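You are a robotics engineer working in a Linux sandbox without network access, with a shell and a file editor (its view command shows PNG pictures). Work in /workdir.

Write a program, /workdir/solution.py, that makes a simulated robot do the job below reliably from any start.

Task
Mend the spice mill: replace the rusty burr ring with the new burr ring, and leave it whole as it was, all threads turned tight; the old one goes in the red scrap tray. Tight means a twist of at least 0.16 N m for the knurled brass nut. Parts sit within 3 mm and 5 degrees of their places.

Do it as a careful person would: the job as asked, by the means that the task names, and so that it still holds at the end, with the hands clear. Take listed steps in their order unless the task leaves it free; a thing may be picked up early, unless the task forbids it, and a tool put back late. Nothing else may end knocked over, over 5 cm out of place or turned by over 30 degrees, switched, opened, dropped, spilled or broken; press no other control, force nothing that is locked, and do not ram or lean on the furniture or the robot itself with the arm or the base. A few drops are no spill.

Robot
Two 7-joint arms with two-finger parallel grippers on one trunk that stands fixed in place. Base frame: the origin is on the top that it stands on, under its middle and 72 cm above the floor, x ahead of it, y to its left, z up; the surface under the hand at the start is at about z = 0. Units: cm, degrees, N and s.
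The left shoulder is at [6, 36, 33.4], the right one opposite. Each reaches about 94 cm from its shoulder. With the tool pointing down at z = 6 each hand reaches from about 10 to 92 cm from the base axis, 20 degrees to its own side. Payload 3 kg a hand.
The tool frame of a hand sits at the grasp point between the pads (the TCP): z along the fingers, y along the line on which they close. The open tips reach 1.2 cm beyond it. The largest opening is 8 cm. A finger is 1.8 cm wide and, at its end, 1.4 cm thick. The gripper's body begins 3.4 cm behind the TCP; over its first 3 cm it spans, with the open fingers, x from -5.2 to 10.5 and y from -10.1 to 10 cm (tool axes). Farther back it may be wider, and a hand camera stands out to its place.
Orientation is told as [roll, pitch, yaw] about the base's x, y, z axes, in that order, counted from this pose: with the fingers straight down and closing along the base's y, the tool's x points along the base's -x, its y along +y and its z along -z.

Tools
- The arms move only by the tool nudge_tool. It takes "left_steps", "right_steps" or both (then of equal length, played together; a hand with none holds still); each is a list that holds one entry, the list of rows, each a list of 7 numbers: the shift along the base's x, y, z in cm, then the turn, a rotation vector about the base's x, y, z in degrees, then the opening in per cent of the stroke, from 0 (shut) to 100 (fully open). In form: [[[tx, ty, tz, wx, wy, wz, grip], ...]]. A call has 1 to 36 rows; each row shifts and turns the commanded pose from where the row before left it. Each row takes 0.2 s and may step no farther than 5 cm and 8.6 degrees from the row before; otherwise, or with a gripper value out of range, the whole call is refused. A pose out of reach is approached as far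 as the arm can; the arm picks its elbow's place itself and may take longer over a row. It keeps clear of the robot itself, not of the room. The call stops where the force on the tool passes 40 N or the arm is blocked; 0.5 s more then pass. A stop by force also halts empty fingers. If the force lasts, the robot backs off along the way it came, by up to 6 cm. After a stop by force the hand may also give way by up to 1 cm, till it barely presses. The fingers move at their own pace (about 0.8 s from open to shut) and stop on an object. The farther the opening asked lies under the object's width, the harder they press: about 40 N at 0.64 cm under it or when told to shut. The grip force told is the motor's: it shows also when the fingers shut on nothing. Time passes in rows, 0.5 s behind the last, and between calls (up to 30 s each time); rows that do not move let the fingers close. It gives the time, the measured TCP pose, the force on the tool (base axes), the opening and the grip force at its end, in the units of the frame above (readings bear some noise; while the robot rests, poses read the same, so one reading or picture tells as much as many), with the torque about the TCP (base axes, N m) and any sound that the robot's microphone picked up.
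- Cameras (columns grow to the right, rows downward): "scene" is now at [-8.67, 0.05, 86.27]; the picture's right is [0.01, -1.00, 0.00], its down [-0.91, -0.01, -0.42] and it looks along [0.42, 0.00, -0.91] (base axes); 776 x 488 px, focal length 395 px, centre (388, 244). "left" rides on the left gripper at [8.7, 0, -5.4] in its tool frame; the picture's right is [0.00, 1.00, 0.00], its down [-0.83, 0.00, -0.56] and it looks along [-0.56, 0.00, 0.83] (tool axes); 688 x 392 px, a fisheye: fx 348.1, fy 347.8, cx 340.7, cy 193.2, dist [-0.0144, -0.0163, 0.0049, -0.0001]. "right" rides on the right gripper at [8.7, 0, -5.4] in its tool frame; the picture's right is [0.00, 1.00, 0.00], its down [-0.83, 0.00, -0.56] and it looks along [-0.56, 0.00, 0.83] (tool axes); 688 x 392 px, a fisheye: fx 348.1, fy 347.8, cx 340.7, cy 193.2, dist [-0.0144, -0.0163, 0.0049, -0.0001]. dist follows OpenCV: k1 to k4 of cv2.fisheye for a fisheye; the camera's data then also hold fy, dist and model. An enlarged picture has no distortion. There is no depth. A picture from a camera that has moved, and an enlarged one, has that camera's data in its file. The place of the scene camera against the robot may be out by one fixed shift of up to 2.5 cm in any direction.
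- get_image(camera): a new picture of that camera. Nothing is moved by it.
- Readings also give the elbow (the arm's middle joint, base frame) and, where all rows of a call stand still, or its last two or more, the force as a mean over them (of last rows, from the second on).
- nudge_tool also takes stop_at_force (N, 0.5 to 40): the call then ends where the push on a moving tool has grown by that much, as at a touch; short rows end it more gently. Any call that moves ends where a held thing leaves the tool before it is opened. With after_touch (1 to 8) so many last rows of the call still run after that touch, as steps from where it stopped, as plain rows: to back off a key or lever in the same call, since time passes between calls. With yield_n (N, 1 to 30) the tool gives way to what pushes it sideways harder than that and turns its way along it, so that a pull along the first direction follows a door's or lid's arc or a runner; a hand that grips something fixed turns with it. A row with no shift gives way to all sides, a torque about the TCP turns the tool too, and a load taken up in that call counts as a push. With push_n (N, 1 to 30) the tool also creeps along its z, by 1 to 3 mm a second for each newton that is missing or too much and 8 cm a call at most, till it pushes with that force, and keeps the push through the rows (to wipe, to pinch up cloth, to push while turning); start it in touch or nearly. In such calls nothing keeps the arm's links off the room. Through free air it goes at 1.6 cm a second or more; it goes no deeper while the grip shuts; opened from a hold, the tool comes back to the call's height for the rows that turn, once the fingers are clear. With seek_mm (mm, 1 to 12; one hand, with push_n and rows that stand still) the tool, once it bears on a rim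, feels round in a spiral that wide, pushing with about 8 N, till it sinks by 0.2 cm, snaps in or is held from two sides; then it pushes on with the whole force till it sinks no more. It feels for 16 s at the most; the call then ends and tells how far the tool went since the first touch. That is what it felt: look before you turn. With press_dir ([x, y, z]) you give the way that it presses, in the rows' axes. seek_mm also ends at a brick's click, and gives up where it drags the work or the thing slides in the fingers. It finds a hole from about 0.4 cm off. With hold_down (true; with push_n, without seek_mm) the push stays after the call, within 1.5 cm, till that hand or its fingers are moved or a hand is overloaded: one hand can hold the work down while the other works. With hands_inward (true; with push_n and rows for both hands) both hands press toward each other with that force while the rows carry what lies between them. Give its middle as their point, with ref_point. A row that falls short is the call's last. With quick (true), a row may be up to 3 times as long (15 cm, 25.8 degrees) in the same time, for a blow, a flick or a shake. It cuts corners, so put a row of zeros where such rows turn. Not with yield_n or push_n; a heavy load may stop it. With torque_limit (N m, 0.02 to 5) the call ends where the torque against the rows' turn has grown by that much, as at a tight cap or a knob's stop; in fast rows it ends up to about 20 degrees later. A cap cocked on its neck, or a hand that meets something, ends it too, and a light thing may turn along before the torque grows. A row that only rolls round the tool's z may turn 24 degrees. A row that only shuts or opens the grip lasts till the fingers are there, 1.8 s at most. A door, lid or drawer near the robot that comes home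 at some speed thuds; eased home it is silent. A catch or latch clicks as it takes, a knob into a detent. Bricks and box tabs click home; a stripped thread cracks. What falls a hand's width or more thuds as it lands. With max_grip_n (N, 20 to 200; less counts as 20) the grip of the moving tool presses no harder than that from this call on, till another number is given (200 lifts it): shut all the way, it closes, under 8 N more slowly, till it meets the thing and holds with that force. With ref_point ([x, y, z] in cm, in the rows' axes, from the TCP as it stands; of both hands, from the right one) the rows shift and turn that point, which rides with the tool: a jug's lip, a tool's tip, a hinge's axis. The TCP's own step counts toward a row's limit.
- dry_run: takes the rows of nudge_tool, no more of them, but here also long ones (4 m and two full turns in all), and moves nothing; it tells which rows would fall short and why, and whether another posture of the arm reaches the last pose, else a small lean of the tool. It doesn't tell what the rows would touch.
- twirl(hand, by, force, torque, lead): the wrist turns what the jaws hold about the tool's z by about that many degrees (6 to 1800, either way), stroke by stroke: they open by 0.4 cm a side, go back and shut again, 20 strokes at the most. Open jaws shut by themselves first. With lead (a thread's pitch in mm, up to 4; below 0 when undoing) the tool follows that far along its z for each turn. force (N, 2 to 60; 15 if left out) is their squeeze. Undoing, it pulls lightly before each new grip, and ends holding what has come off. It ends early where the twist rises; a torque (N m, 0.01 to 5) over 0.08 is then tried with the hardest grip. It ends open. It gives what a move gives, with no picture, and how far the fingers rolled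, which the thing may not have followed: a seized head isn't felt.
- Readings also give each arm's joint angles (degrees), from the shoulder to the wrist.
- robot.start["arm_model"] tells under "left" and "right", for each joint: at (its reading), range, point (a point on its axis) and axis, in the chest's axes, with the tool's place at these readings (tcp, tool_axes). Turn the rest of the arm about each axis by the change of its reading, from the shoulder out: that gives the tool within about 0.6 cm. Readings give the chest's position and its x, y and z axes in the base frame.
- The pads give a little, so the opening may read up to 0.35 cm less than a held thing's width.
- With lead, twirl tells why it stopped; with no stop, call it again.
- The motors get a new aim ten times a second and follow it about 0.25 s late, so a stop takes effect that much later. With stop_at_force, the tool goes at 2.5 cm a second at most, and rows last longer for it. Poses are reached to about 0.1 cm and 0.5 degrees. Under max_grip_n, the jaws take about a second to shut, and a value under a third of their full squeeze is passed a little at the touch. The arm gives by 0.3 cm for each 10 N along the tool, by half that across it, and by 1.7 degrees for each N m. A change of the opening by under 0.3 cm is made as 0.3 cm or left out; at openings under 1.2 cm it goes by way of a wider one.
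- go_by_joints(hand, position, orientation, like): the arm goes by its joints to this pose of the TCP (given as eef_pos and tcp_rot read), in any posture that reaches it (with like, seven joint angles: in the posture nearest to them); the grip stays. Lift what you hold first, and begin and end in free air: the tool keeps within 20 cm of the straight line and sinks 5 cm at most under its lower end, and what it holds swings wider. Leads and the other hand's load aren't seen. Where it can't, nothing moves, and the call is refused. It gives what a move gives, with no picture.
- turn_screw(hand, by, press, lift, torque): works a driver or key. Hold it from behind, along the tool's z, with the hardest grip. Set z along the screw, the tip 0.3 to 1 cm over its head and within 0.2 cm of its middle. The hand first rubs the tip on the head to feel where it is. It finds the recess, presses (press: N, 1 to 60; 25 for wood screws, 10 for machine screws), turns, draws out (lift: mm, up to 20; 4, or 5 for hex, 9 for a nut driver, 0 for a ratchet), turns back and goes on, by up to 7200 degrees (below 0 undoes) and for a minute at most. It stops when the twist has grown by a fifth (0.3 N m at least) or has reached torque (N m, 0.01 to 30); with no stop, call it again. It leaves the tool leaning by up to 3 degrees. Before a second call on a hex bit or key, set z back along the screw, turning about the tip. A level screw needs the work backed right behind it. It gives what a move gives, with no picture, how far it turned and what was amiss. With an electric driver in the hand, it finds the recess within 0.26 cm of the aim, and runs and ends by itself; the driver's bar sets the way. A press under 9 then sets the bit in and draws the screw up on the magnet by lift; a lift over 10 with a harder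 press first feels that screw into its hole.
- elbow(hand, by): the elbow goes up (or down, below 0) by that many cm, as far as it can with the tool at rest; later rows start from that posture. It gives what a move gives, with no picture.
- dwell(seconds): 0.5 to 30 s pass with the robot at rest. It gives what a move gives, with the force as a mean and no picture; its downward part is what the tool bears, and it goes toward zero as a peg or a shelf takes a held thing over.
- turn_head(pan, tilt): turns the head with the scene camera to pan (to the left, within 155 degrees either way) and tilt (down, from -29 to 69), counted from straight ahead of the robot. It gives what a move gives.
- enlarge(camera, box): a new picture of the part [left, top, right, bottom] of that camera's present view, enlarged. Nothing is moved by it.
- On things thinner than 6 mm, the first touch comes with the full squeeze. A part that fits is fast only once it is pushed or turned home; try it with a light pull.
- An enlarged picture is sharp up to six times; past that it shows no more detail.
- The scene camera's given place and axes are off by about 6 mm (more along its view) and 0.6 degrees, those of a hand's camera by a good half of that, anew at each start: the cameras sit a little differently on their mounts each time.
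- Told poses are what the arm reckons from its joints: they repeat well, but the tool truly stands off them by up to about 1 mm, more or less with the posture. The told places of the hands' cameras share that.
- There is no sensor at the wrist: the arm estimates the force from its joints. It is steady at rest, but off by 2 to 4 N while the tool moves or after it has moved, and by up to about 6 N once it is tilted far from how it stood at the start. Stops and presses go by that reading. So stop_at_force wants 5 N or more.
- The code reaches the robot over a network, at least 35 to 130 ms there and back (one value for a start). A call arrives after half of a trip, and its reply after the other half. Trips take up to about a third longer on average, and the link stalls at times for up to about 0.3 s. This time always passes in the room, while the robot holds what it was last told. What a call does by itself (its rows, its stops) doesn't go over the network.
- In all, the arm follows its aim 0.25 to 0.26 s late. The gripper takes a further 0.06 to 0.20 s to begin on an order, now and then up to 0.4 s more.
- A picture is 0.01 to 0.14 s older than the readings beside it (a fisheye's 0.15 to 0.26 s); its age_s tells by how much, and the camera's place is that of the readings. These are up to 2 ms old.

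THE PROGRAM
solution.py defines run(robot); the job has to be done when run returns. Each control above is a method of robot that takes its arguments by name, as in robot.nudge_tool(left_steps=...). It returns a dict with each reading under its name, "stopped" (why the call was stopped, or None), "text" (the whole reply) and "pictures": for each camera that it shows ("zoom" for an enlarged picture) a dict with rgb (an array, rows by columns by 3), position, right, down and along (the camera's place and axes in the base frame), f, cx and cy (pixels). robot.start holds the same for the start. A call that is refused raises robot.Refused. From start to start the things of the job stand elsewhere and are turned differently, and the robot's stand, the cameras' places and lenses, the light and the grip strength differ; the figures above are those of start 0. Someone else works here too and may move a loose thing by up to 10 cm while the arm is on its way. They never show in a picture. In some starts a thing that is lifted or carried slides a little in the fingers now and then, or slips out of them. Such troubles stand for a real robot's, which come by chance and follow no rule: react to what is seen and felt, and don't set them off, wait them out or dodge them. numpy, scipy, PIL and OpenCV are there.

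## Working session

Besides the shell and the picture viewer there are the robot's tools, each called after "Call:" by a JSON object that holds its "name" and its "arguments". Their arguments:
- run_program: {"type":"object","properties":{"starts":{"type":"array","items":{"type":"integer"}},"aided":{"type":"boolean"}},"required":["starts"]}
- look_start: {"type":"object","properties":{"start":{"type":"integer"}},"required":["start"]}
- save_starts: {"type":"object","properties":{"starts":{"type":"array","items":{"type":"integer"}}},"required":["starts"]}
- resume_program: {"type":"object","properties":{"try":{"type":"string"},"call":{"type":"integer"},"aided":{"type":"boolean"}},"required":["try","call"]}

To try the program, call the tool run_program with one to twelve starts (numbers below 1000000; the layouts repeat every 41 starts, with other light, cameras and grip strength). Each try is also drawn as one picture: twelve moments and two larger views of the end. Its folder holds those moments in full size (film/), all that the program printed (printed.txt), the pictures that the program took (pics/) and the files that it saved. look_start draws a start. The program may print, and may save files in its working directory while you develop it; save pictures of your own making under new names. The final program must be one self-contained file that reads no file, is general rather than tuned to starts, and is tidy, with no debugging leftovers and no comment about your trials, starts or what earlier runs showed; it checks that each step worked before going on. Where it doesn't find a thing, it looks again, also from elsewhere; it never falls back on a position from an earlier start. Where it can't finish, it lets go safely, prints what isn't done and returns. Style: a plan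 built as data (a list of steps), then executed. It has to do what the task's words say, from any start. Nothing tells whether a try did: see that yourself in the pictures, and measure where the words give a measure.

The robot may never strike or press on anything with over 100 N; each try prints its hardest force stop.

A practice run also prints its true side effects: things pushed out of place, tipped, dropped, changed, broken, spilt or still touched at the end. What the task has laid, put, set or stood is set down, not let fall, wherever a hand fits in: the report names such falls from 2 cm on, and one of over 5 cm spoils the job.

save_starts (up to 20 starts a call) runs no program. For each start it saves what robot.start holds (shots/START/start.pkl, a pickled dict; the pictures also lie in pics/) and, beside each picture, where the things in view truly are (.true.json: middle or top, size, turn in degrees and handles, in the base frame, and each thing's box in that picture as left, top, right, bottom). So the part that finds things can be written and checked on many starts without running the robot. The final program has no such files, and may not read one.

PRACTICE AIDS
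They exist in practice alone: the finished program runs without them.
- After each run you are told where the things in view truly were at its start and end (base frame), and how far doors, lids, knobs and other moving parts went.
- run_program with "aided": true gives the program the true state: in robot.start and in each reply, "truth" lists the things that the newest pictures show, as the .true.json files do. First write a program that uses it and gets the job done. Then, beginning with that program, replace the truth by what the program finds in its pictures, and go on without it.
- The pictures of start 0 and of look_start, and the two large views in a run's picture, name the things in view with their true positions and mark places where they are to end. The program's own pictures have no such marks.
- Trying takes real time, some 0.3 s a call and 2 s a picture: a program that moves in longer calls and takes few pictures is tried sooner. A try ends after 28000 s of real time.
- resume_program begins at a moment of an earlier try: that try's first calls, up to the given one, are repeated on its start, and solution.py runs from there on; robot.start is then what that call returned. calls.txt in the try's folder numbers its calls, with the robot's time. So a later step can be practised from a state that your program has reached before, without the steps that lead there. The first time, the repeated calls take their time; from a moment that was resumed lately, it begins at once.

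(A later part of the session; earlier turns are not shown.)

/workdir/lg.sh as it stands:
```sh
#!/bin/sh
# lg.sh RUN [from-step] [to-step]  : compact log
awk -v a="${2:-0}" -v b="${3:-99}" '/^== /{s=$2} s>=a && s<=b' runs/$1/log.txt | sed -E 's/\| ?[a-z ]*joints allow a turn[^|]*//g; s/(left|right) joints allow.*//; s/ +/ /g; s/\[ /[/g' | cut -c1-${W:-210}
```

```bash
cd /workdir && cat src/p0.py; cat dev.py ld.py ed.py
```

```text
"""Mend the spice mill: take it apart, swap the burr ring and put it together again.

Lengths are in cm, angles in degrees, forces in N, all in the robot's base frame.
"""
from dataclasses import dataclass, field, replace

import cv2
import numpy as np
from scipy.ndimage import gaussian_filter
from scipy.sparse.csgraph import dijkstra
from scipy.spatial.transform import Rotation

UP = np.array([0.0, 0.0, 1.0])
TOOL_DOWN = np.diag([-1.0, 1.0, -1.0])


class Setback(Exception):
    """A step has not worked; it may be tried again."""


class OutOfReach(Setback):
    """The hand has no clear way there."""


# ------------------------------------------------------------------ geometry

def turn(vector):
    """The rotation matrix of a rotation vector in degrees."""
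    return Rotation.from_rotvec(vector, degrees=True).as_matrix()


def spin(angle):
    """A turn about the vertical."""
    return turn(UP * angle)


def tool_axes(yaw, tilt=0.0):
    """The axes of a hand that is turned by yaw and leans by tilt, camera uppermost."""
    return spin(yaw) @ turn([0.0, tilt, 0.0]) @ TOOL_DOWN


def wrap(angle, period=360.0):
    return (angle + period / 2) % period - period / 2


def heading(way):
    return np.degrees(np.arctan2(way[1], way[0]))


def circle(radius, z=0.0, count=36):
    angle = np.arange(count) * 2 * np.pi / count
    return np.column_stack([radius * np.cos(angle), radius * np.sin(angle), np.full(count, z)])


def lattice(*axes):
    """All combinations of the given coordinates, one to a row."""
    return np.stack(np.meshgrid(*axes, indexing="ij"), -1).reshape(-1, len(axes))


@dataclass
class Pose:
    place: np.ndarray
    axes: np.ndarray = field(default_factory=lambda: np.eye(3))

    @staticmethod
    def upright(x, y, z=0.0, yaw=0.0):
        return Pose(np.array([x, y, z], float), spin(yaw))

    def __matmul__(self, other):
        return Pose(self.apply(other.place), self.axes @ other.axes)

    def inverse(self):
        return Pose(-self.place @ self.axes, self.axes.T)

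    def apply(self, points):
        return points @ self.axes.T + self.place

    def local(self, points):
        return (points - self.place) @ self.axes

    def shifted(self, by):
        return Pose(self.place + by, self.axes)

    def raised(self, by):
        return self.shifted(UP * by)

    @property
    def yaw(self):
        """Where the y axis points, counted from the base's y."""
        return np.degrees(np.arctan2(-self.axes[0, 1], self.axes[1, 1]))

    @property
    def lean(self):
        return np.degrees(np.arccos(np.clip(self.axes[2, 2], -1, 1)))


ORIGIN = Pose(np.zeros(3))


def apart(a, b):
    """The level distance between two poses."""
    return np.hypot(*(a.place - b.place)[:2])


def twist(a, b):
    """The angle by which one pose is turned against the other."""
    return np.degrees(Rotation.from_matrix(a.axes @ b.axes.T).magnitude())


def best_of(results):
    """The (score, pose) pair with the highest score."""
    return max(results, key=lambda result: result[0], default=(0.0, None))


# -------------------------------------------------------------------- shapes

@dataclass
class Shape:
    """A turned part with its origin on its axis, at its foot."""
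    rims: list = field(default_factory=list)     # round edges: (radius, z)
    sides: list = field(default_factory=list)    # cylinders seen in outline: (radius, z0, z1)
    lines: list = field(default_factory=list)    # straight edges, which tell its yaw: (a, b)
    tubes: list = field(default_factory=list)    # its bulk: (inner radius, outer radius, z0, z1)
    boxes: list = field(default_factory=list)    # more bulk: (low corner, high corner)
    limbs: list = field(default_factory=list)    # other shapes that are fixed to it: (shape, pose)

    def topped(self, other, z):
        """This shape with another one standing on it at that height."""
        return replace(self, limbs=[*self.limbs, (other, Pose(UP * z))])

    def round(self):
        """Only what looks the same however the shape is turned."""
        return replace(self, lines=[], boxes=[],
                       limbs=[(limb.round(), at) for limb, at in self.limbs if not apart(at, ORIGIN)])

    def unround(self):
        """Only the edges that tell how the shape is turned."""
        return replace(self, rims=[], sides=[],
                       limbs=[(limb if apart(at, ORIGIN) else limb.unround(), at) for limb, at in self.limbs])

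    def edges(self, eye):
        """Points on the edges and their directions, for an eye at that place."""
        points, ways, segments = [np.zeros((0, 3))], [np.zeros((0, 3))], list(self.lines)
        for limb, at in self.limbs:
            limb_points, limb_ways = limb.edges(at.local(eye))
            points.append(at.apply(limb_points))
            ways.append(limb_ways @ at.axes.T)
        for radius, z in self.rims:
            rim = circle(radius, z, int(30 + 14 * radius))
            points.append(rim)
            ways.append(np.cross(UP, rim) / radius)
        distance, bearing = np.hypot(*eye[:2]), np.arctan2(eye[1], eye[0])
        for radius, z0, z1 in self.sides:
            for side in (-1, 1) if distance > 1.5 * radius else ():
                angle = bearing + side * np.arccos(radius / distance)
                x, y = radius * np.cos(angle), radius * np.sin(angle)
                segments.append(((x, y, z0), (x, y, z1)))
        for a, b in np.array(segments, float):
            length = np.linalg.norm(b - a)
            share = np.linspace(0.12, 0.88, int(5 + 3 * length))[:, None]
            points.append(a + share * (b - a))
            ways.append(np.tile((b - a) / length, (len(share), 1)))
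        return np.vstack(points), np.vstack(ways)

    def hides(self, points, eye, skin=0.04):
        """Which of the points this shape hides from the eye."""
        ray = eye - points
        ray[np.abs(ray) < 1e-9] = 1e-9
        hidden = np.zeros(len(points), bool)
        nearest = -(points[:, :2] * ray[:, :2]).sum(1) / (ray[:, :2] ** 2).sum(1)

        def radius(t):
            return np.hypot(*(points[:, :2] + t[:, None] * ray[:, :2]).T)

        for inner, outer, z0, z1 in self.tubes:
            t = np.clip((np.array([[z0 + skin], [z1 - skin]]) - points[:, 2]) / ray[:, 2], 0, 1)
            t0, t1 = t.min(0), t.max(0)
            hidden |= ((t1 > t0) & (radius(np.clip(nearest, t0, t1)) < outer - skin)
                       & (np.maximum(radius(t0), radius(t1)) > inner + skin))
        for low, high in np.array(self.boxes, float):
            t = (np.array([[low + skin], [high - skin]]) - points) / ray
            hidden |= np.maximum(t.min(0).max(1), 0) < np.minimum(t.max(0).min(1), 1)
        for limb, at in self.limbs:
            hidden |= limb.hides(at.local(points), at.local(eye))
        return hidden

    def distance(self, points):
        """How far each point lies from the shape's bulk, holes filled."""
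        gaps = [np.hypot(np.maximum(np.hypot(points[..., 0], points[..., 1]) - outer, 0),
                         points[..., 2] - np.clip(points[..., 2], z0, z1)) for _, outer, z0, z1 in self.tubes]
        gaps += [np.linalg.norm(points - np.clip(points, low, high), axis=-1) for low, high in self.boxes]
        return np.min(gaps + [limb.distance(at.local(points)) for limb, at in self.limbs], 0)

    def cloud(self):
        """Points spread over the shape's bulk."""
        return np.vstack([circle(outer, z, 12) for _, outer, *levels in self.tubes for z in levels]
                         + [lattice(*[np.linspace(a, b, 2 + int((b - a) / 2.3)) for a, b in zip(*box)])
                            for box in self.boxes]
                         + [at.apply(limb.cloud()) for limb, at in self.limbs])

    def ball(self):
        """The middle and the radius of a ball that holds the shape."""
        points = self.cloud()
        middle = (points.min(0) + points.max(0)) / 2
        return middle, np.linalg.norm(points - middle, axis=1).max()


def both_sides(lines):
    """These lines and their mirror images across the part's x axis."""
    return lines + [tuple((x, -y, z) for x, y, z in line) for line in lines]


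def both_ends(lines):
    """These lines and their mirror images across the part's y axis."""
    return lines + [tuple((-x, y, z) for x, y, z in line) for line in lines]


def rectangle(x, y, z):
    return both_ends([((x, -y, z), (x, y, z))]) + both_sides([((-x, y, z), (x, y, z))])


import json,pickle,glob,sys,time
for _f in sorted(glob.glob('/workdir/src/p*.py')): exec(compile(open(_f).read(),_f,'exec'))
def shot(f):
    c={k:np.array(v) if isinstance(v,list) else v for k,v in json.load(open(f[:-4]+'.json')).items()}
    c['rgb']=cv2.imread(f)[...,::-1]; return c
def draw(view,items,others=(),gain=.7,col=((0,255,255),(255,0,255),(0,0,255),(255,255,255)),up=1):
    o=(255*(view.rgb/255.)**gain).astype(np.uint8); o=cv2.resize(o,None,fx=up,fy=up,interpolation=cv2.INTER_CUBIC)
    for i,(s,p) in enumerate(items):
        for u in view.outline(s,p,[x for x in items if x[0] is not s]+list(others))[1]:
            cv2.circle(o,tuple(np.rint(((u+.5)*up-.5)*16).astype(int).tolist()),16,col[i%4],-1,cv2.LINE_AA,4)
    return o
def save(ims,cols,name='a',w=None):
    if w: ims=[cv2.resize(i,(w,int(i.shape[0]*w/i.shape[1])),interpolation=cv2.INTER_AREA) for i in ims]
    H=max(i.shape[0] for i in ims);W=max(i.shape[1] for i in ims); o=np.zeros((H*((len(ims)+cols-1)//cols),W*cols,3),np.uint8)
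    for k,i in enumerate(ims): o[k//cols*H:k//cols*H+i.shape[0],k%cols*W:k%cols*W+i.shape[1]]=i
    cv2.imwrite(f'/workdir/pics/{name}.png',o[...,::-1])
np.set_printoptions(precision=3,suppress=True,linewidth=160)

def RPY(r): return Rotation.from_euler('xyz',r,degrees=True).as_matrix()@TOOL_DOWN
NOM=Pose(np.array([8.7,0,-5.4]),np.column_stack([[0,1,0],[-.8257,0,-.5642],[-.5642,0,.8257]]))
def dm(m,n=NOM): d=n.inverse()@m; return np.r_[d.place,Rotation.from_matrix(d.axes).as_rotvec(degrees=True)]
def toolof(r,h): return Pose(np.array(r[h+'_eef_pos']),RPY(r[h+'_tcp_rot']))
M0=NOM@Pose(np.array([.118,.15,-.168]),turn([.013,-.226,-.243]))
def old(name):
    c=shot(glob.glob('/workdir/runs/%s_start0/pics/%s*.png'%tuple(name.split('/')))[0]); return View(c,View(c).mount@NOM.inverse(),M0)
def planeview(v,P,o,e1,e2,half,n=520,st=.5,gain=.6):
    a=np.linspace(-half,half,n); g=lattice(-a,a); o,e1,e2=map(np.array,(o,e1,e2)); px=v.project(P.apply(o+g[:,1:]*e1+g[:,:1]*e2)).reshape(n,n,2).astype(np.float32)
    im=(255*(cv2.remap(v.rgb,px,None,cv2.INTER_CUBIC)/255.)**gain).astype(np.uint8); c1,c2=o@e1,o@e2
    for x in np.arange(np.ceil((c1-half)/st)*st,c1+half,st):
        for y in np.arange(np.ceil((c2-half)/st)*st,c2+half,st):
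            u=(int((x-c1+half)/2/half*n),int((half-y+c2)/2/half*n)); cv2.circle(im,u,1,(255,0,255),-1); cv2.putText(im,'%.1f'%y,(0,u[1]),0,.4,(0,0,255))
        cv2.putText(im,'%.1f'%x,(u[0]-10,12),0,.4,(0,0,255))
    return im

class _U(pickle.Unpickler):
    def persistent_load(s,n): return None if n=='#robot' else globals().get(n) or type(n,(),{})
def snap(f): return _U(open(f,'rb')).load()
def views(run):
    out=[]; pics=sorted(glob.glob(f'/workdir/runs/{run}/pics/*.png'))
    with open(f'/workdir/runs/{run}/views.pkl','rb') as h:
        while True:
            try: out.append(pickle.load(h))
            except EOFError: return out
def toview(run,v):
    f=[p for p in glob.glob(f'/workdir/runs/{run}/pics/%03d_*.png'%v['call'])]; f=[p for p in f if 'zoom' in p] or [p for p in f if v['cam'] in p]
    return View(dict(v['shot'],rgb=cv2.imread(f[0])[...,::-1]),Pose(*v['tool']),Pose(*v['mount']))
def P(t,z=0): return Pose.upright(*t.get('centre',t.get('top'))[:2],z,t['yaw'])
def toview(run,k,V=None):
    V=V or views(run); v=V[k]; pics=[p for p in sorted(glob.glob(f'/workdir/runs/{run}/pics/*.png'),key=lambda p:(int(p.split('/')[-1].split('_')[0]),p)) if '/000_' not in p][-len(V):]
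    w=View(dict(v['shot'],rgb=cv2.imread(pics[k])[...,::-1]),Pose(*v['tool']),Pose(*v['mount'])); w.info=v; return w
from t29 import *
def load(run,f):
    job=snap(f'runs/{run}/{f}')[0]; old,job.parts=job.parts,make_parts()
    for n,p in job.parts.items():
        for k in ('pose','on_mill','fitted','astray','trail'): setattr(p,k,getattr(old[n],k))
    for h in job.hands: h.arm=Arm(job.link.readings,h.name)
    return job
def sub(f,pairs):
    s=open(f).read()
    for a,b in pairs:
        assert s.count(a)==1,(f,s.count(a),a)
        s=s.replace(a,b)
    open(f,'w').write(s)
def between(f,a,b,new):
    s=open(f).read(); i=s.index(a); j=s.index(b,i); open(f,'w').write(s[:i]+new+s[j:])
```

```bash
cd /workdir && cp -r src src_v4 && cat runs/036_start139/printed.txt | head -60; grep -n '^==' runs/036_start139/log.txt
```

```text
FORCED DROP lift nut from [ 31.4 -20.9  22.4]
unscrew the nut: the nut has slipped out of the fingers
take off the crank: the mill has been moved
FORCED DROP lift crank from [ 31.6 -20.8  18.2]
take off the crank: the crank has slipped out of the fingers
take off the hopper: the hopper has slipped out of the fingers
put the rusty ring in the scrap tray: the arm has no clear way
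put the rusty ring in the scrap tray: the rusty ring is not between the fingers
put the rusty ring in the scrap tray: the rusty ring has slipped out of the fingers
put the rusty ring in the scrap tray: the rusty ring has slid in the fingers
put the rusty ring in the scrap tray: the rusty ring has slipped out of the fingers
FORCED DROP put new ring from [ 31.5 -20.7  15.5]
put the new ring in the mill: the new ring has slipped out of the fingers
put the new ring in the mill: the new ring does not go home
put the new ring in the mill: the new ring has slid in the fingers
Trying another posture: the arm has no clear way
put the crank back: the crank has slid in the fingers
put the crank back: the crank has slid in the fingers
put the crank back: the crank is not where it was
put the crank back: the arm has no clear way
put the crank back: the arm has no clear way
put the crank back: the arm has no clear way
put the crank back: the arm has no clear way
put the crank back: the arm has no clear way
NOT DONE at put the crank back
take the hands away: the arm has no clear way
take the hands away: the arm has no clear way
take the hands away: the arm has no clear way
take the hands away: the arm has no clear way
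take the hands away: the arm has no clear way
take the hands away: the arm has no clear way
take the hands away: the arm has no clear way
take the hands away: the arm has no clear way
Not done: put the crank back; screw the nut on tight; take the hands away
1:== 0 raise the hands calls 0
13:== 1 find the mill, the new ring and the tray calls 9
27:== 2 measure the mill calls 21
53:== 3 unscrew the nut calls 38
164:== 4 take off the crank calls 99
261:== 5 take off the hopper calls 135
346:== 6 put the rusty ring in the scrap tray calls 172
694:== 7 put the new ring in the mill calls 320
934:== 8 put the hopper back calls 473
977:== 9 put the crank back calls 503
```

```bash
cd /workdir && W=190 ./lg.sh 036_start139 9 9 | grep -v 'enlarge\|get_image\|dwell\|evidence\|fit (\|locate_tipped\|  locate (' | head -130
```

```text
== 9 put the crank back calls 503
 truth green spi [31.6, -20.7, 8.6] 18.0; new burr [31.6, -20.7, 10.1] 17.0; brass hop [31.5, -20.7, 11.7] 9.0; steel cra [45.0, -22.9, 1.2] 131.0^90; knurled b [16.0, -10.9, 1.0] 130.0; rus
> bring left crank 
> pick right crank 
 #504 t1219 nudge r [26.7, -23.76, 72.25] [0.0, 21.8, 30.8] F [2.0, 0.3, -1.1] gap 4.1 
 #505 t1222 go_by l [38.84, -5.1, 48.93] [0.6, 15.1, -0.4] F [-1.0, -0.3, -0.8] gap 7.62 q [49 1 -2 93 11 97 47] d1 
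 #506 t1223 go_by l [28.59, 16.5, 70.68] [-5.2, 27.9, -4.2] F [0.6, -0.7, 0.1] gap 7.62 q [35 -16 -7 77 22 140 40] d1 
 #507 t1225 go_by l [15.97, 14.1, 72.22] [0.3, 21.9, -65.3] F [0.0, -0.8, -1.5] gap 7.62 q [62 -20 2 75 0 147 -1] d3 
 #508 t1228 go_by r [53.48, -53.92, 57.64] [0.0, -4.7, -20.4] F [-0.4, 1.3, -1.0] gap 4.1 q [-21 -10 0 95 0 90 0] d0 
 #509 t1229 go_by r [57.51, -47.3, 22.82] [-20.7, 7.4, 0.9] F [1.9, 0.3, -1.6] gap 4.1 q [-44 9 38 126 -33 57 12] d3 
 #510 t1231 go_by r [42.27, -19.7, 11.9] [-0.3, -9.7, 43.3] F [-0.7, 0.2, -0.9] gap 4.1 q [-71 26 81 157 -64 23 25] d2 
 #511 t1233 nudge r [42.35, -19.77, 11.93] [-0.1, -9.7, 43.3] F [-1.0, 0.5, -1.0] gap 8.0 
 #514 t1235 nudge r [42.35, -19.77, 11.93] [-0.1, -9.7, 43.3] F [-1.0, 0.5, -1.0] gap 4.1 
> identify crank 
 locate (44.58 -22.93 0.00|-0.0^0.0) r7.34017321816437 -> (43.17 -19.36 -0.02|38.8^0.0) q 0.22
 -> (45.94 -26.82 1.35|57.4^89.3) lean 89 way 40 q 0.70
 #515 t1267 cpu27.1 nudge r {'stop_at_force': 7.0} [42.88, -19.36, 2.28] [-2.4, -6.8, 40.3] F [-0.2, -0.4, -1.0] gap 4.1 
 match 0.32
 #518 t1269 nudge r {'stop_at_force': 7.0} [42.88, -19.52, 1.57] [-2.4, -6.8, 39.9] F [-0.1, -0.9, -1.5] gap 4.1 
 #519 t1270 nudge r [42.88, -19.52, 1.57] [-2.7, -6.8, 39.9] F [-0.6, -0.6, -1.9] gap 2.19 
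 #520 t1272 nudge r [42.85, -19.52, 11.9] [-2.7, -6.8, 39.9] F [0.1, 0.1, -1.5] gap 2.19 
> check_hold right
 locate_held (45.79 -26.92 11.76|56.1^89.3) -> (46.14 -26.44 12.19|-39.6^80.7) q 0.33
!! put the crank back: the crank has slid in the fingers
> bring left crank 
> park right left 
 #523 t1290 cpu14.5 go_by r [49.66, -28.92, 23.59] [-29.8, 3.9, 9.3] F [-2.1, 1.5, -3.1] gap 2.19 q [-22 -6 41 140 -30 57 27] d1 
 #524 t1292 go_by r [38.72, -21.52, 51.65] [0.3, 0.1, -2.9] F [0.5, 0.1, -2.8] gap 2.19 q [23 -35 0 125 0 90 26] d1 
 #525 t1297 go_by r [13.06, 0.97, 25.97] [0.0, -28.0, -150.2] F [-0.2, 0.0, -0.6] gap 2.19 q [72 -12 -1 141 19 73 -148] d2 
 #526 t1298 go_by r [13.01, 1.03, 12.03] [-0.2, -27.9, -149.8] F [1.7, -0.5, -0.8] gap 2.19 q [71 6 1 146 24 52 -156] d2 
> check_hold right
 locate_held (10.77 8.31 11.30|-56.6^78.3) -> (11.07 8.38 11.31|-58.9^78.3) q 0.25
 hold: tcp in part (7.50 0.25 1.55|-90.8^73.8) tilt -73.6
> set_down right (10.79 8.30 1.27|-55.9^78.3)
 #529 t1304 nudge r {'stop_at_force': 7.0} [12.96, 0.97, 3.88] [0.4, -27.9, -150.6] F [-0.9, -1.6, -1.2] gap 2.19 
 #530 t1307 nudge r {'stop_at_force': 7.0} [13.02, 1.05, 1.97] [-0.7, -28.0, -149.4] F [1.6, -0.7, 0.3] gap 2.19 stopped in row 12 (right hand): the force on the tool changed by as much as w
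 #531 t1308 nudge r [13.02, 1.05, 1.96] [-0.1, -27.9, -149.6] F [1.5, -0.3, -0.4] gap 4.08 
 #532 t1310 nudge r [12.98, 0.99, 12.01] [-0.1, -27.8, -149.6] F [0.8, -1.1, -1.0] gap 4.08 
 #533 t1311 nudge r [12.98, 1.0, 12.01] [-0.1, -27.8, -149.6] F [0.8, -1.1, -1.0] gap 7.98 
 #536 t1314 nudge r [12.98, 1.0, 12.01] [-0.1, -27.8, -149.6] F [0.8, -1.1, -1.0] gap 4.08 
> identify crank 
 locate (10.86 4.17 0.00|-0.0^0.0) r7.34017321816437 -> (11.86 0.23 -0.04|-41.7^0.0) q 0.21
 -> (10.51 8.44 1.30|-124.0^89.5) lean 90 way -148 q 0.76
> pick right crank 
 #537 t1341 cpu26.6 nudge r [12.98, 1.0, 12.01] [-0.1, -27.8, -149.6] F [0.8, -1.1, -1.0] gap 4.08 
 #538 t1342 go_by r [12.4, 0.8, 11.61] [-0.1, -27.9, -148.3] F [2.0, -0.1, -0.1] gap 4.08 q [68 6 5 146 23 51 -156] d4 
 #539 t1343 nudge r [12.41, 0.8, 11.61] [-0.1, -27.9, -148.2] F [2.2, -0.1, -0.2] gap 7.98 
 #542 t1346 nudge r [12.41, 0.8, 11.62] [-0.1, -27.9, -148.2] F [2.2, -0.2, -0.1] gap 4.08 
> identify crank 
 locate (10.81 4.30 0.00|-0.0^0.0) r7.34017321816437 -> (11.77 0.33 -0.17|-49.3^0.0) q 0.22
 -> (10.49 8.44 1.31|-124.5^89.5) lean 90 way -148 q 0.76
 #543 t1376 cpu26.3 nudge r {'stop_at_force': 7.0} [12.53, 0.77, 2.5] [-0.1, -28.0, -148.7] F [1.7, -1.8, 0.8] gap 4.08 
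 match 0.38
 #546 t1379 nudge r {'stop_at_force': 7.0} [12.54, 0.86, 1.62] [-0.1, -28.0, -148.2] F [2.2, -2.2, 0.2] gap 4.08 
 #547 t1380 nudge r [12.55, 0.86, 1.62] [-0.1, -28.0, -148.2] F [2.3, -2.4, 0.2] gap 2.2 
 #548 t1382 nudge r [12.53, 0.82, 11.71] [0.0, -28.0, -148.2] F [0.1, -1.0, -2.8] gap 2.2 
> check_hold right
 locate_held (10.53 8.44 11.34|-123.7^89.5) -> (9.89 8.46 9.47|-49.6^44.7) q 0.31
!! put the crank back: the crank has slid in the fingers
> bring left crank 
> park right left 
 #551 t1396 cpu11.3 go_by r [12.49, 0.86, 17.7] [0.0, -28.0, -148.2] F [1.9, -1.5, -3.8] gap 2.2 q [68 -2 5 145 21 61 -153] d1 
 #552 t1398 go_by r [19.94, 14.24, 15.62] [2.4, -30.0, -107.8] F [-0.9, -2.1, -2.4] gap 2.2 q [52 29 26 107 -12 78 -169] d2 
 #553 t1399 go_by r [37.02, 22.03, 13.1] [0.1, -28.2, -90.2] F [0.0, -0.6, -3.0] gap 2.2 q [39 58 42 69 -42 94 -187] d1 
> check_hold right
 locate_held (29.11 23.82 10.88|8.5^44.5) -> (29.14 22.48 10.36|1.0^9.8) q 0.52
 hold: tcp in part (7.35 -0.36 3.92|-91.1^33.7) tilt -32.3
> set_down right (37.00 22.00 0.00|-90.0^0.0)
 #556 t1407 cpu1.2 nudge r {'stop_at_force': 7.0} [36.59, 14.64, 5.79] [10.2, -32.0, 173.6] F [1.3, -1.4, -0.6] gap 2.2 
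 #557 t1410 nudge r {'stop_at_force': 7.0} [36.51, 14.59, 3.02] [10.7, -32.3, 172.9] F [0.8, -3.0, -0.3] gap 2.2 
 #558 t1411 nudge r [36.57, 14.6, 3.09] [10.7, -32.3, 172.9] F [1.1, -2.3, -0.4] gap 4.1 
 #559 t1413 nudge r [36.5, 14.59, 13.09] [10.6, -32.2, 172.9] F [2.6, -1.6, -0.5] gap 4.1 
 #560 t1415 nudge r [36.51, 14.59, 13.08] [10.6, -32.3, 172.9] F [2.6, -1.5, -0.4] gap 8.0 
 #563 t1417 nudge r [36.51, 14.59, 13.08] [10.6, -32.3, 172.9] F [2.6, -1.5, -0.4] gap 4.1 
 locate (37.00 22.00 0.00|-90.0^0.0) r3 -> (37.46 22.86 -0.06|-88.4^0.0) q 0.23
!! put the crank back: the crank is not where it was
> recover crank
> hunt crank (37.00 22.00 0.00|-90.0^0.0) 
> identify crank 
 locate (37.00 22.00 0.00|-0.0^0.0) r15 -> (34.99 14.68 -0.28|59.5^0.0) q 0.35
 -> (38.82 21.98 1.41|138.3^88.6) lean 91 way 175 q 0.71
> bring left crank 
> pick left crank 
 #566 t1451 cpu31.9 nudge l [15.96, 14.1, 72.21] [0.3, 21.9, -65.2] F [-0.5, -2.7, -1.8] gap 4.1 
!! put the crank back: the arm has no clear way
> recover crank
> hunt crank (37.00 22.00 0.00|-90.0^0.0) 
> identify crank 
 locate (37.00 22.00 0.00|-0.0^0.0) r15 -> (38.90 23.04 -0.21|-90.1^0.0) q 0.30
 -> (38.53 22.17 1.19|-107.0^81.0) lean 81 way 180 q 0.52
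> bring left crank 
> pick left crank 
 #569 t1484 cpu32.5 nudge l [15.96, 14.1, 72.21] [0.3, 21.9, -65.2] F [-0.6, -2.7, -1.8] gap 4.1 
!! put the crank back: the arm has no clear way
> recover crank
> hunt crank (37.00 22.00 0.00|-90.0^0.0) 
> identify crank 
 locate (37.00 22.00 0.00|-0.0^0.0) r15 -> (39.54 21.93 0.03|-107.0^0.0) q 0.28
 -> (38.52 22.16 1.19|-109.6^80.8) lean 81 way 180 q 0.51
> bring left crank 
> pick left crank 
 #572 t1518 cpu33.2 nudge l [15.96, 14.1, 72.21] [0.3, 21.9, -65.2] F [-0.6, -2.8, -1.8] gap 4.1 
!! put the crank back: the arm has no clear way
> recover crank
> hunt crank (37.00 22.00 0.00|-90.0^0.0) 
> identify crank 
 locate (37.00 22.00 0.00|-0.0^0.0) r15 -> (39.36 22.02 0.12|-104.7^0.0) q 0.31
 -> (38.79 21.99 1.38|147.1^89.0) lean 91 way 175 q 0.72
> bring left crank 
> pick left crank 
 #575 t1551 cpu33.4 nudge l [15.96, 14.1, 72.21] [0.3, 21.9, -65.2] F [-0.7, -2.8, -1.8] gap 4.1 
!! put the crank back: the arm has no clear way
> recover crank
> hunt crank (37.00 22.00 0.00|-90.0^0.0) 
> identify crank 
 locate (37.00 22.00 0.00|-0.0^0.0) r15 -> (39.14 22.27 -0.10|-93.9^0.0) q 0.37
 -> (38.57 22.14 1.22|-111.2^81.3) lean 81 way 179 q 0.51
> bring left crank 
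> pick left crank 
 #578 t1584 cpu33.9 nudge l [15.96, 14.1, 72.21] [0.3, 21.9, -65.2] F [-0.7, -2.7, -1.7] gap 4.1 
!! put the crank back: the arm has no clear way
!! NOT DONE at put the crank back
!! take the hands away: the arm has no clear way
!! take the hands away: the arm has no clear way
!! take the hands away: the arm has no clear way
!! take the hands away: the arm has no clear way
!! take the hands away: the arm has no clear way
!! take the hands away: the arm has no clear way
!! take the hands away: the arm has no clear way
!! take the hands away: the arm has no clear way
```

```bash
cd /workdir && for f in runs/*/log.txt; do n=$(grep -c 'steel cra \[[^]]*\] [-0-9.]*^' $f); if [ "$n" -gt 0 ]; then echo "$f $n  $(tail -2 ${f%log.txt}printed.txt | tr '\n' ' ' | cut -c1-150)"; fi; done; echo; grep -l 'crank has slipped' runs/*/printed.txt
```

```text
runs/019_start0/log.txt 2  done 666.8 
runs/019_start19/log.txt 2  put the new ring in the mill: go_by_joints was refused: it found no way there; nothing moved done 881.3 
runs/019_start4/log.txt 2  screw the nut tight: no hand can take the nut on from where it lies NOT DONE at screw the nut tight 
runs/019_start5/log.txt 1  put the new ring in the mill: no hand can take the new ring on from where it lies NOT DONE at put the new ring in the mill 
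runs/022_start125/log.txt 1  NOT DONE at put the crank back Not done: put the crank back; screw the nut on tight; take the hands away 
runs/022_start150/log.txt 1  NOT DONE at put the rusty ring in the scrap tray Not done: put the rusty ring in the scrap tray; put the new ring in the mill; put the hopper back; pu
runs/022_start153/log.txt 2  done 801.8 
runs/024_start140/log.txt 2  take off the hopper: the left hand cannot get at the table done 849.3 
runs/024_start159/log.txt 2  put the rusty ring in the scrap tray: the left hand cannot get at the table done 840.1 
runs/024_start189/log.txt 2  done 717.9 
runs/024_start191/log.txt 2  put the new ring in the mill: the mill is not where it was done 747.9 
runs/026_start153/log.txt 1  done 1388.6 
runs/031_start101/log.txt 2  done 829.4 
runs/031_start102/log.txt 2  done 744.5 
runs/031_start103/log.txt 2  done 692.3 
runs/031_start104/log.txt 2  done 816.6 
runs/031_start105/log.txt 2  put the crank back: the crank has slipped out of the fingers done 949.9 
runs/031_start106/log.txt 2  NOT DONE at screw the nut on tight Not done: screw the nut on tight; take the hands away 
runs/031_start108/log.txt 2  put the rusty ring in the scrap tray: the rusty ring has slipped out of the fingers done 867.9 
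runs/031_start111/log.txt 2  done 736.5 
runs/031_start113/log.txt 2  put the new ring in the mill: the jaws have not closed on the new ring done 1043.6 
runs/031_start114/log.txt 2  take off the crank: the mill has been moved done 954.3 
runs/031_start115/log.txt 2  take off the crank: the crank has slid in the fingers done 801.6 
runs/031_start116/log.txt 2  put the new ring in the mill: the new ring has slipped out of the fingers done 839.1 
runs/034_start117/log.txt 2  done 818.7 
runs/034_start119/log.txt 1  NOT DONE at put the crank back Not done: put the crank back; screw the nut on tight; take the hands away 
runs/034_start120/log.txt 2  screw the nut on tight: the nut is not between the fingers done 816.8 
runs/034_start121/log.txt 2  put the hopper back: the hopper has slid in the fingers done 896.5 
runs/034_start123/log.txt 2  unscrew the nut: the nut has slid in the fingers done 734.4 
runs/034_start124/log.txt 2  done 768.3 
runs/034_start126/log.txt 2  done 838.4 
runs/034_start127/log.txt 2  done 842.1 
runs/034_start128/log.txt 2  put the new ring in the mill: the right hand cannot get at the new ring done 762.7 
runs/034_start129/log.txt 2  put the hopper back: the hopper has slipped out of the fingers done 826.9 
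runs/034_start130/log.txt 2  done 798.1 
runs/034_start131/log.txt 2  put the new ring in the mill: the new ring has slipped out of the fingers done 848.0 
runs/035_start119/log.txt 1  put the crank back: the crank is not between the fingers done 1047.1 
runs/036_start132/log.txt 2  NOT DONE at put the new ring in the mill Not done: put the new ring in the mill; put the hopper back; put the crank back; screw the nut on tight; take
runs/036_start133/log.txt 1  NOT DONE at put the new ring in the mill Not done: put the new ring in the mill; put the hopper back; put the crank back; screw the nut on tight; take
runs/036_start134/log.txt 6  NOT DONE at put the new ring in the mill Not done: put the new ring in the mill; put the hopper back; put the crank back; screw the nut on tight; take
runs/036_start135/log.txt 2  set down what is held: there is no place for the crank Not done: take off the crank; take off the hopper; put the rusty ring in the scrap tray; put th
runs/036_start136/log.txt 3  screw the nut on tight: the nut has slipped out of the fingers done 968.1 
runs/036_start137/log.txt 2  put the hopper back: the hopper has slipped out of the fingers done 936.6 
runs/036_start138/log.txt 2  NOT DONE at put the rusty ring in the scrap tray Not done: put the rusty ring in the scrap tray; put the new ring in the mill; put the hopper back; pu
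runs/036_start139/log.txt 9  take the hands away: the arm has no clear way Not done: put the crank back; screw the nut on tight; take the hands away 

runs/022_start125/printed.txt
runs/031_start105/printed.txt
runs/031_start113/printed.txt
runs/036_start134/printed.txt
runs/036_start135/printed.txt
runs/036_start138/printed.txt
runs/036_start139/printed.txt
```

```bash
cd /workdir && for f in runs/*/log.txt; do grep -o 'steel cra \[[^]]*\] [-0-9.]*^[0-9]*' $f | awk -F'^' -v f=$f '$2>20{print f, $0}' | sort -u; done; echo; for r in 031_start105 031_start113; do grep -n -A12 'crank has slipped' runs/$r/log.txt | grep -v 'enlarge\|get_image\|dwell\|evidence\|fit (' | cut -c1-170; done
```

```text
runs/036_start134/log.txt steel cra [35.9, -10.2, 1.2] 28.0^90
runs/036_start139/log.txt steel cra [45.0, -22.9, 1.2] 131.0^90

517:!! put the crank back: the crank has slipped out of the fingers
518-  #268 t654  nudge l  [18.96, -1.92, 11.36] [0.4, 0.1, 175.2] F [-0.4, 0.4, -1.6] gap 0.0  
519-> recover crank
520-> hunt crank (18.99 -1.92 7.95|151.2^0.4) 
522-> identify  crank   
523-      locate (18.99 -1.92 0.00|-0.0^0.0) r15 -> (20.61 -2.61 -0.19|153.2^0.0) q 0.68
524-      locate_tipped lean 82 r15 -> (6.50 0.10 1.32|139.5^81.4) q 0.41
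525-      locate_tipped lean 82 r15 -> (18.24 -0.24 1.27|163.9^80.6) q 0.46
125:!! take off the crank: the crank has slipped out of the fingers
126-  #83 t416  nudge l  [25.16, 1.03, 11.39] [-0.3, -4.5, 173.4] F [-0.2, -0.6, 1.4] gap 3.8  
127-> recover crank
128-> hunt crank (25.06 1.03 10.03|150.2^0.3) 
130-> identify  crank   
131-      locate (25.06 1.03 0.00|-0.0^0.0) r15 -> (28.94 -0.77 -0.13|152.4^0.0) q 0.70
132-      locate_tipped lean 82 r15 -> (8.04 15.18 1.39|-18.3^86.4) q 0.42
133-      locate_tipped lean 82 r15 -> (17.82 -9.61 1.35|114.2^80.6) q 0.51
```

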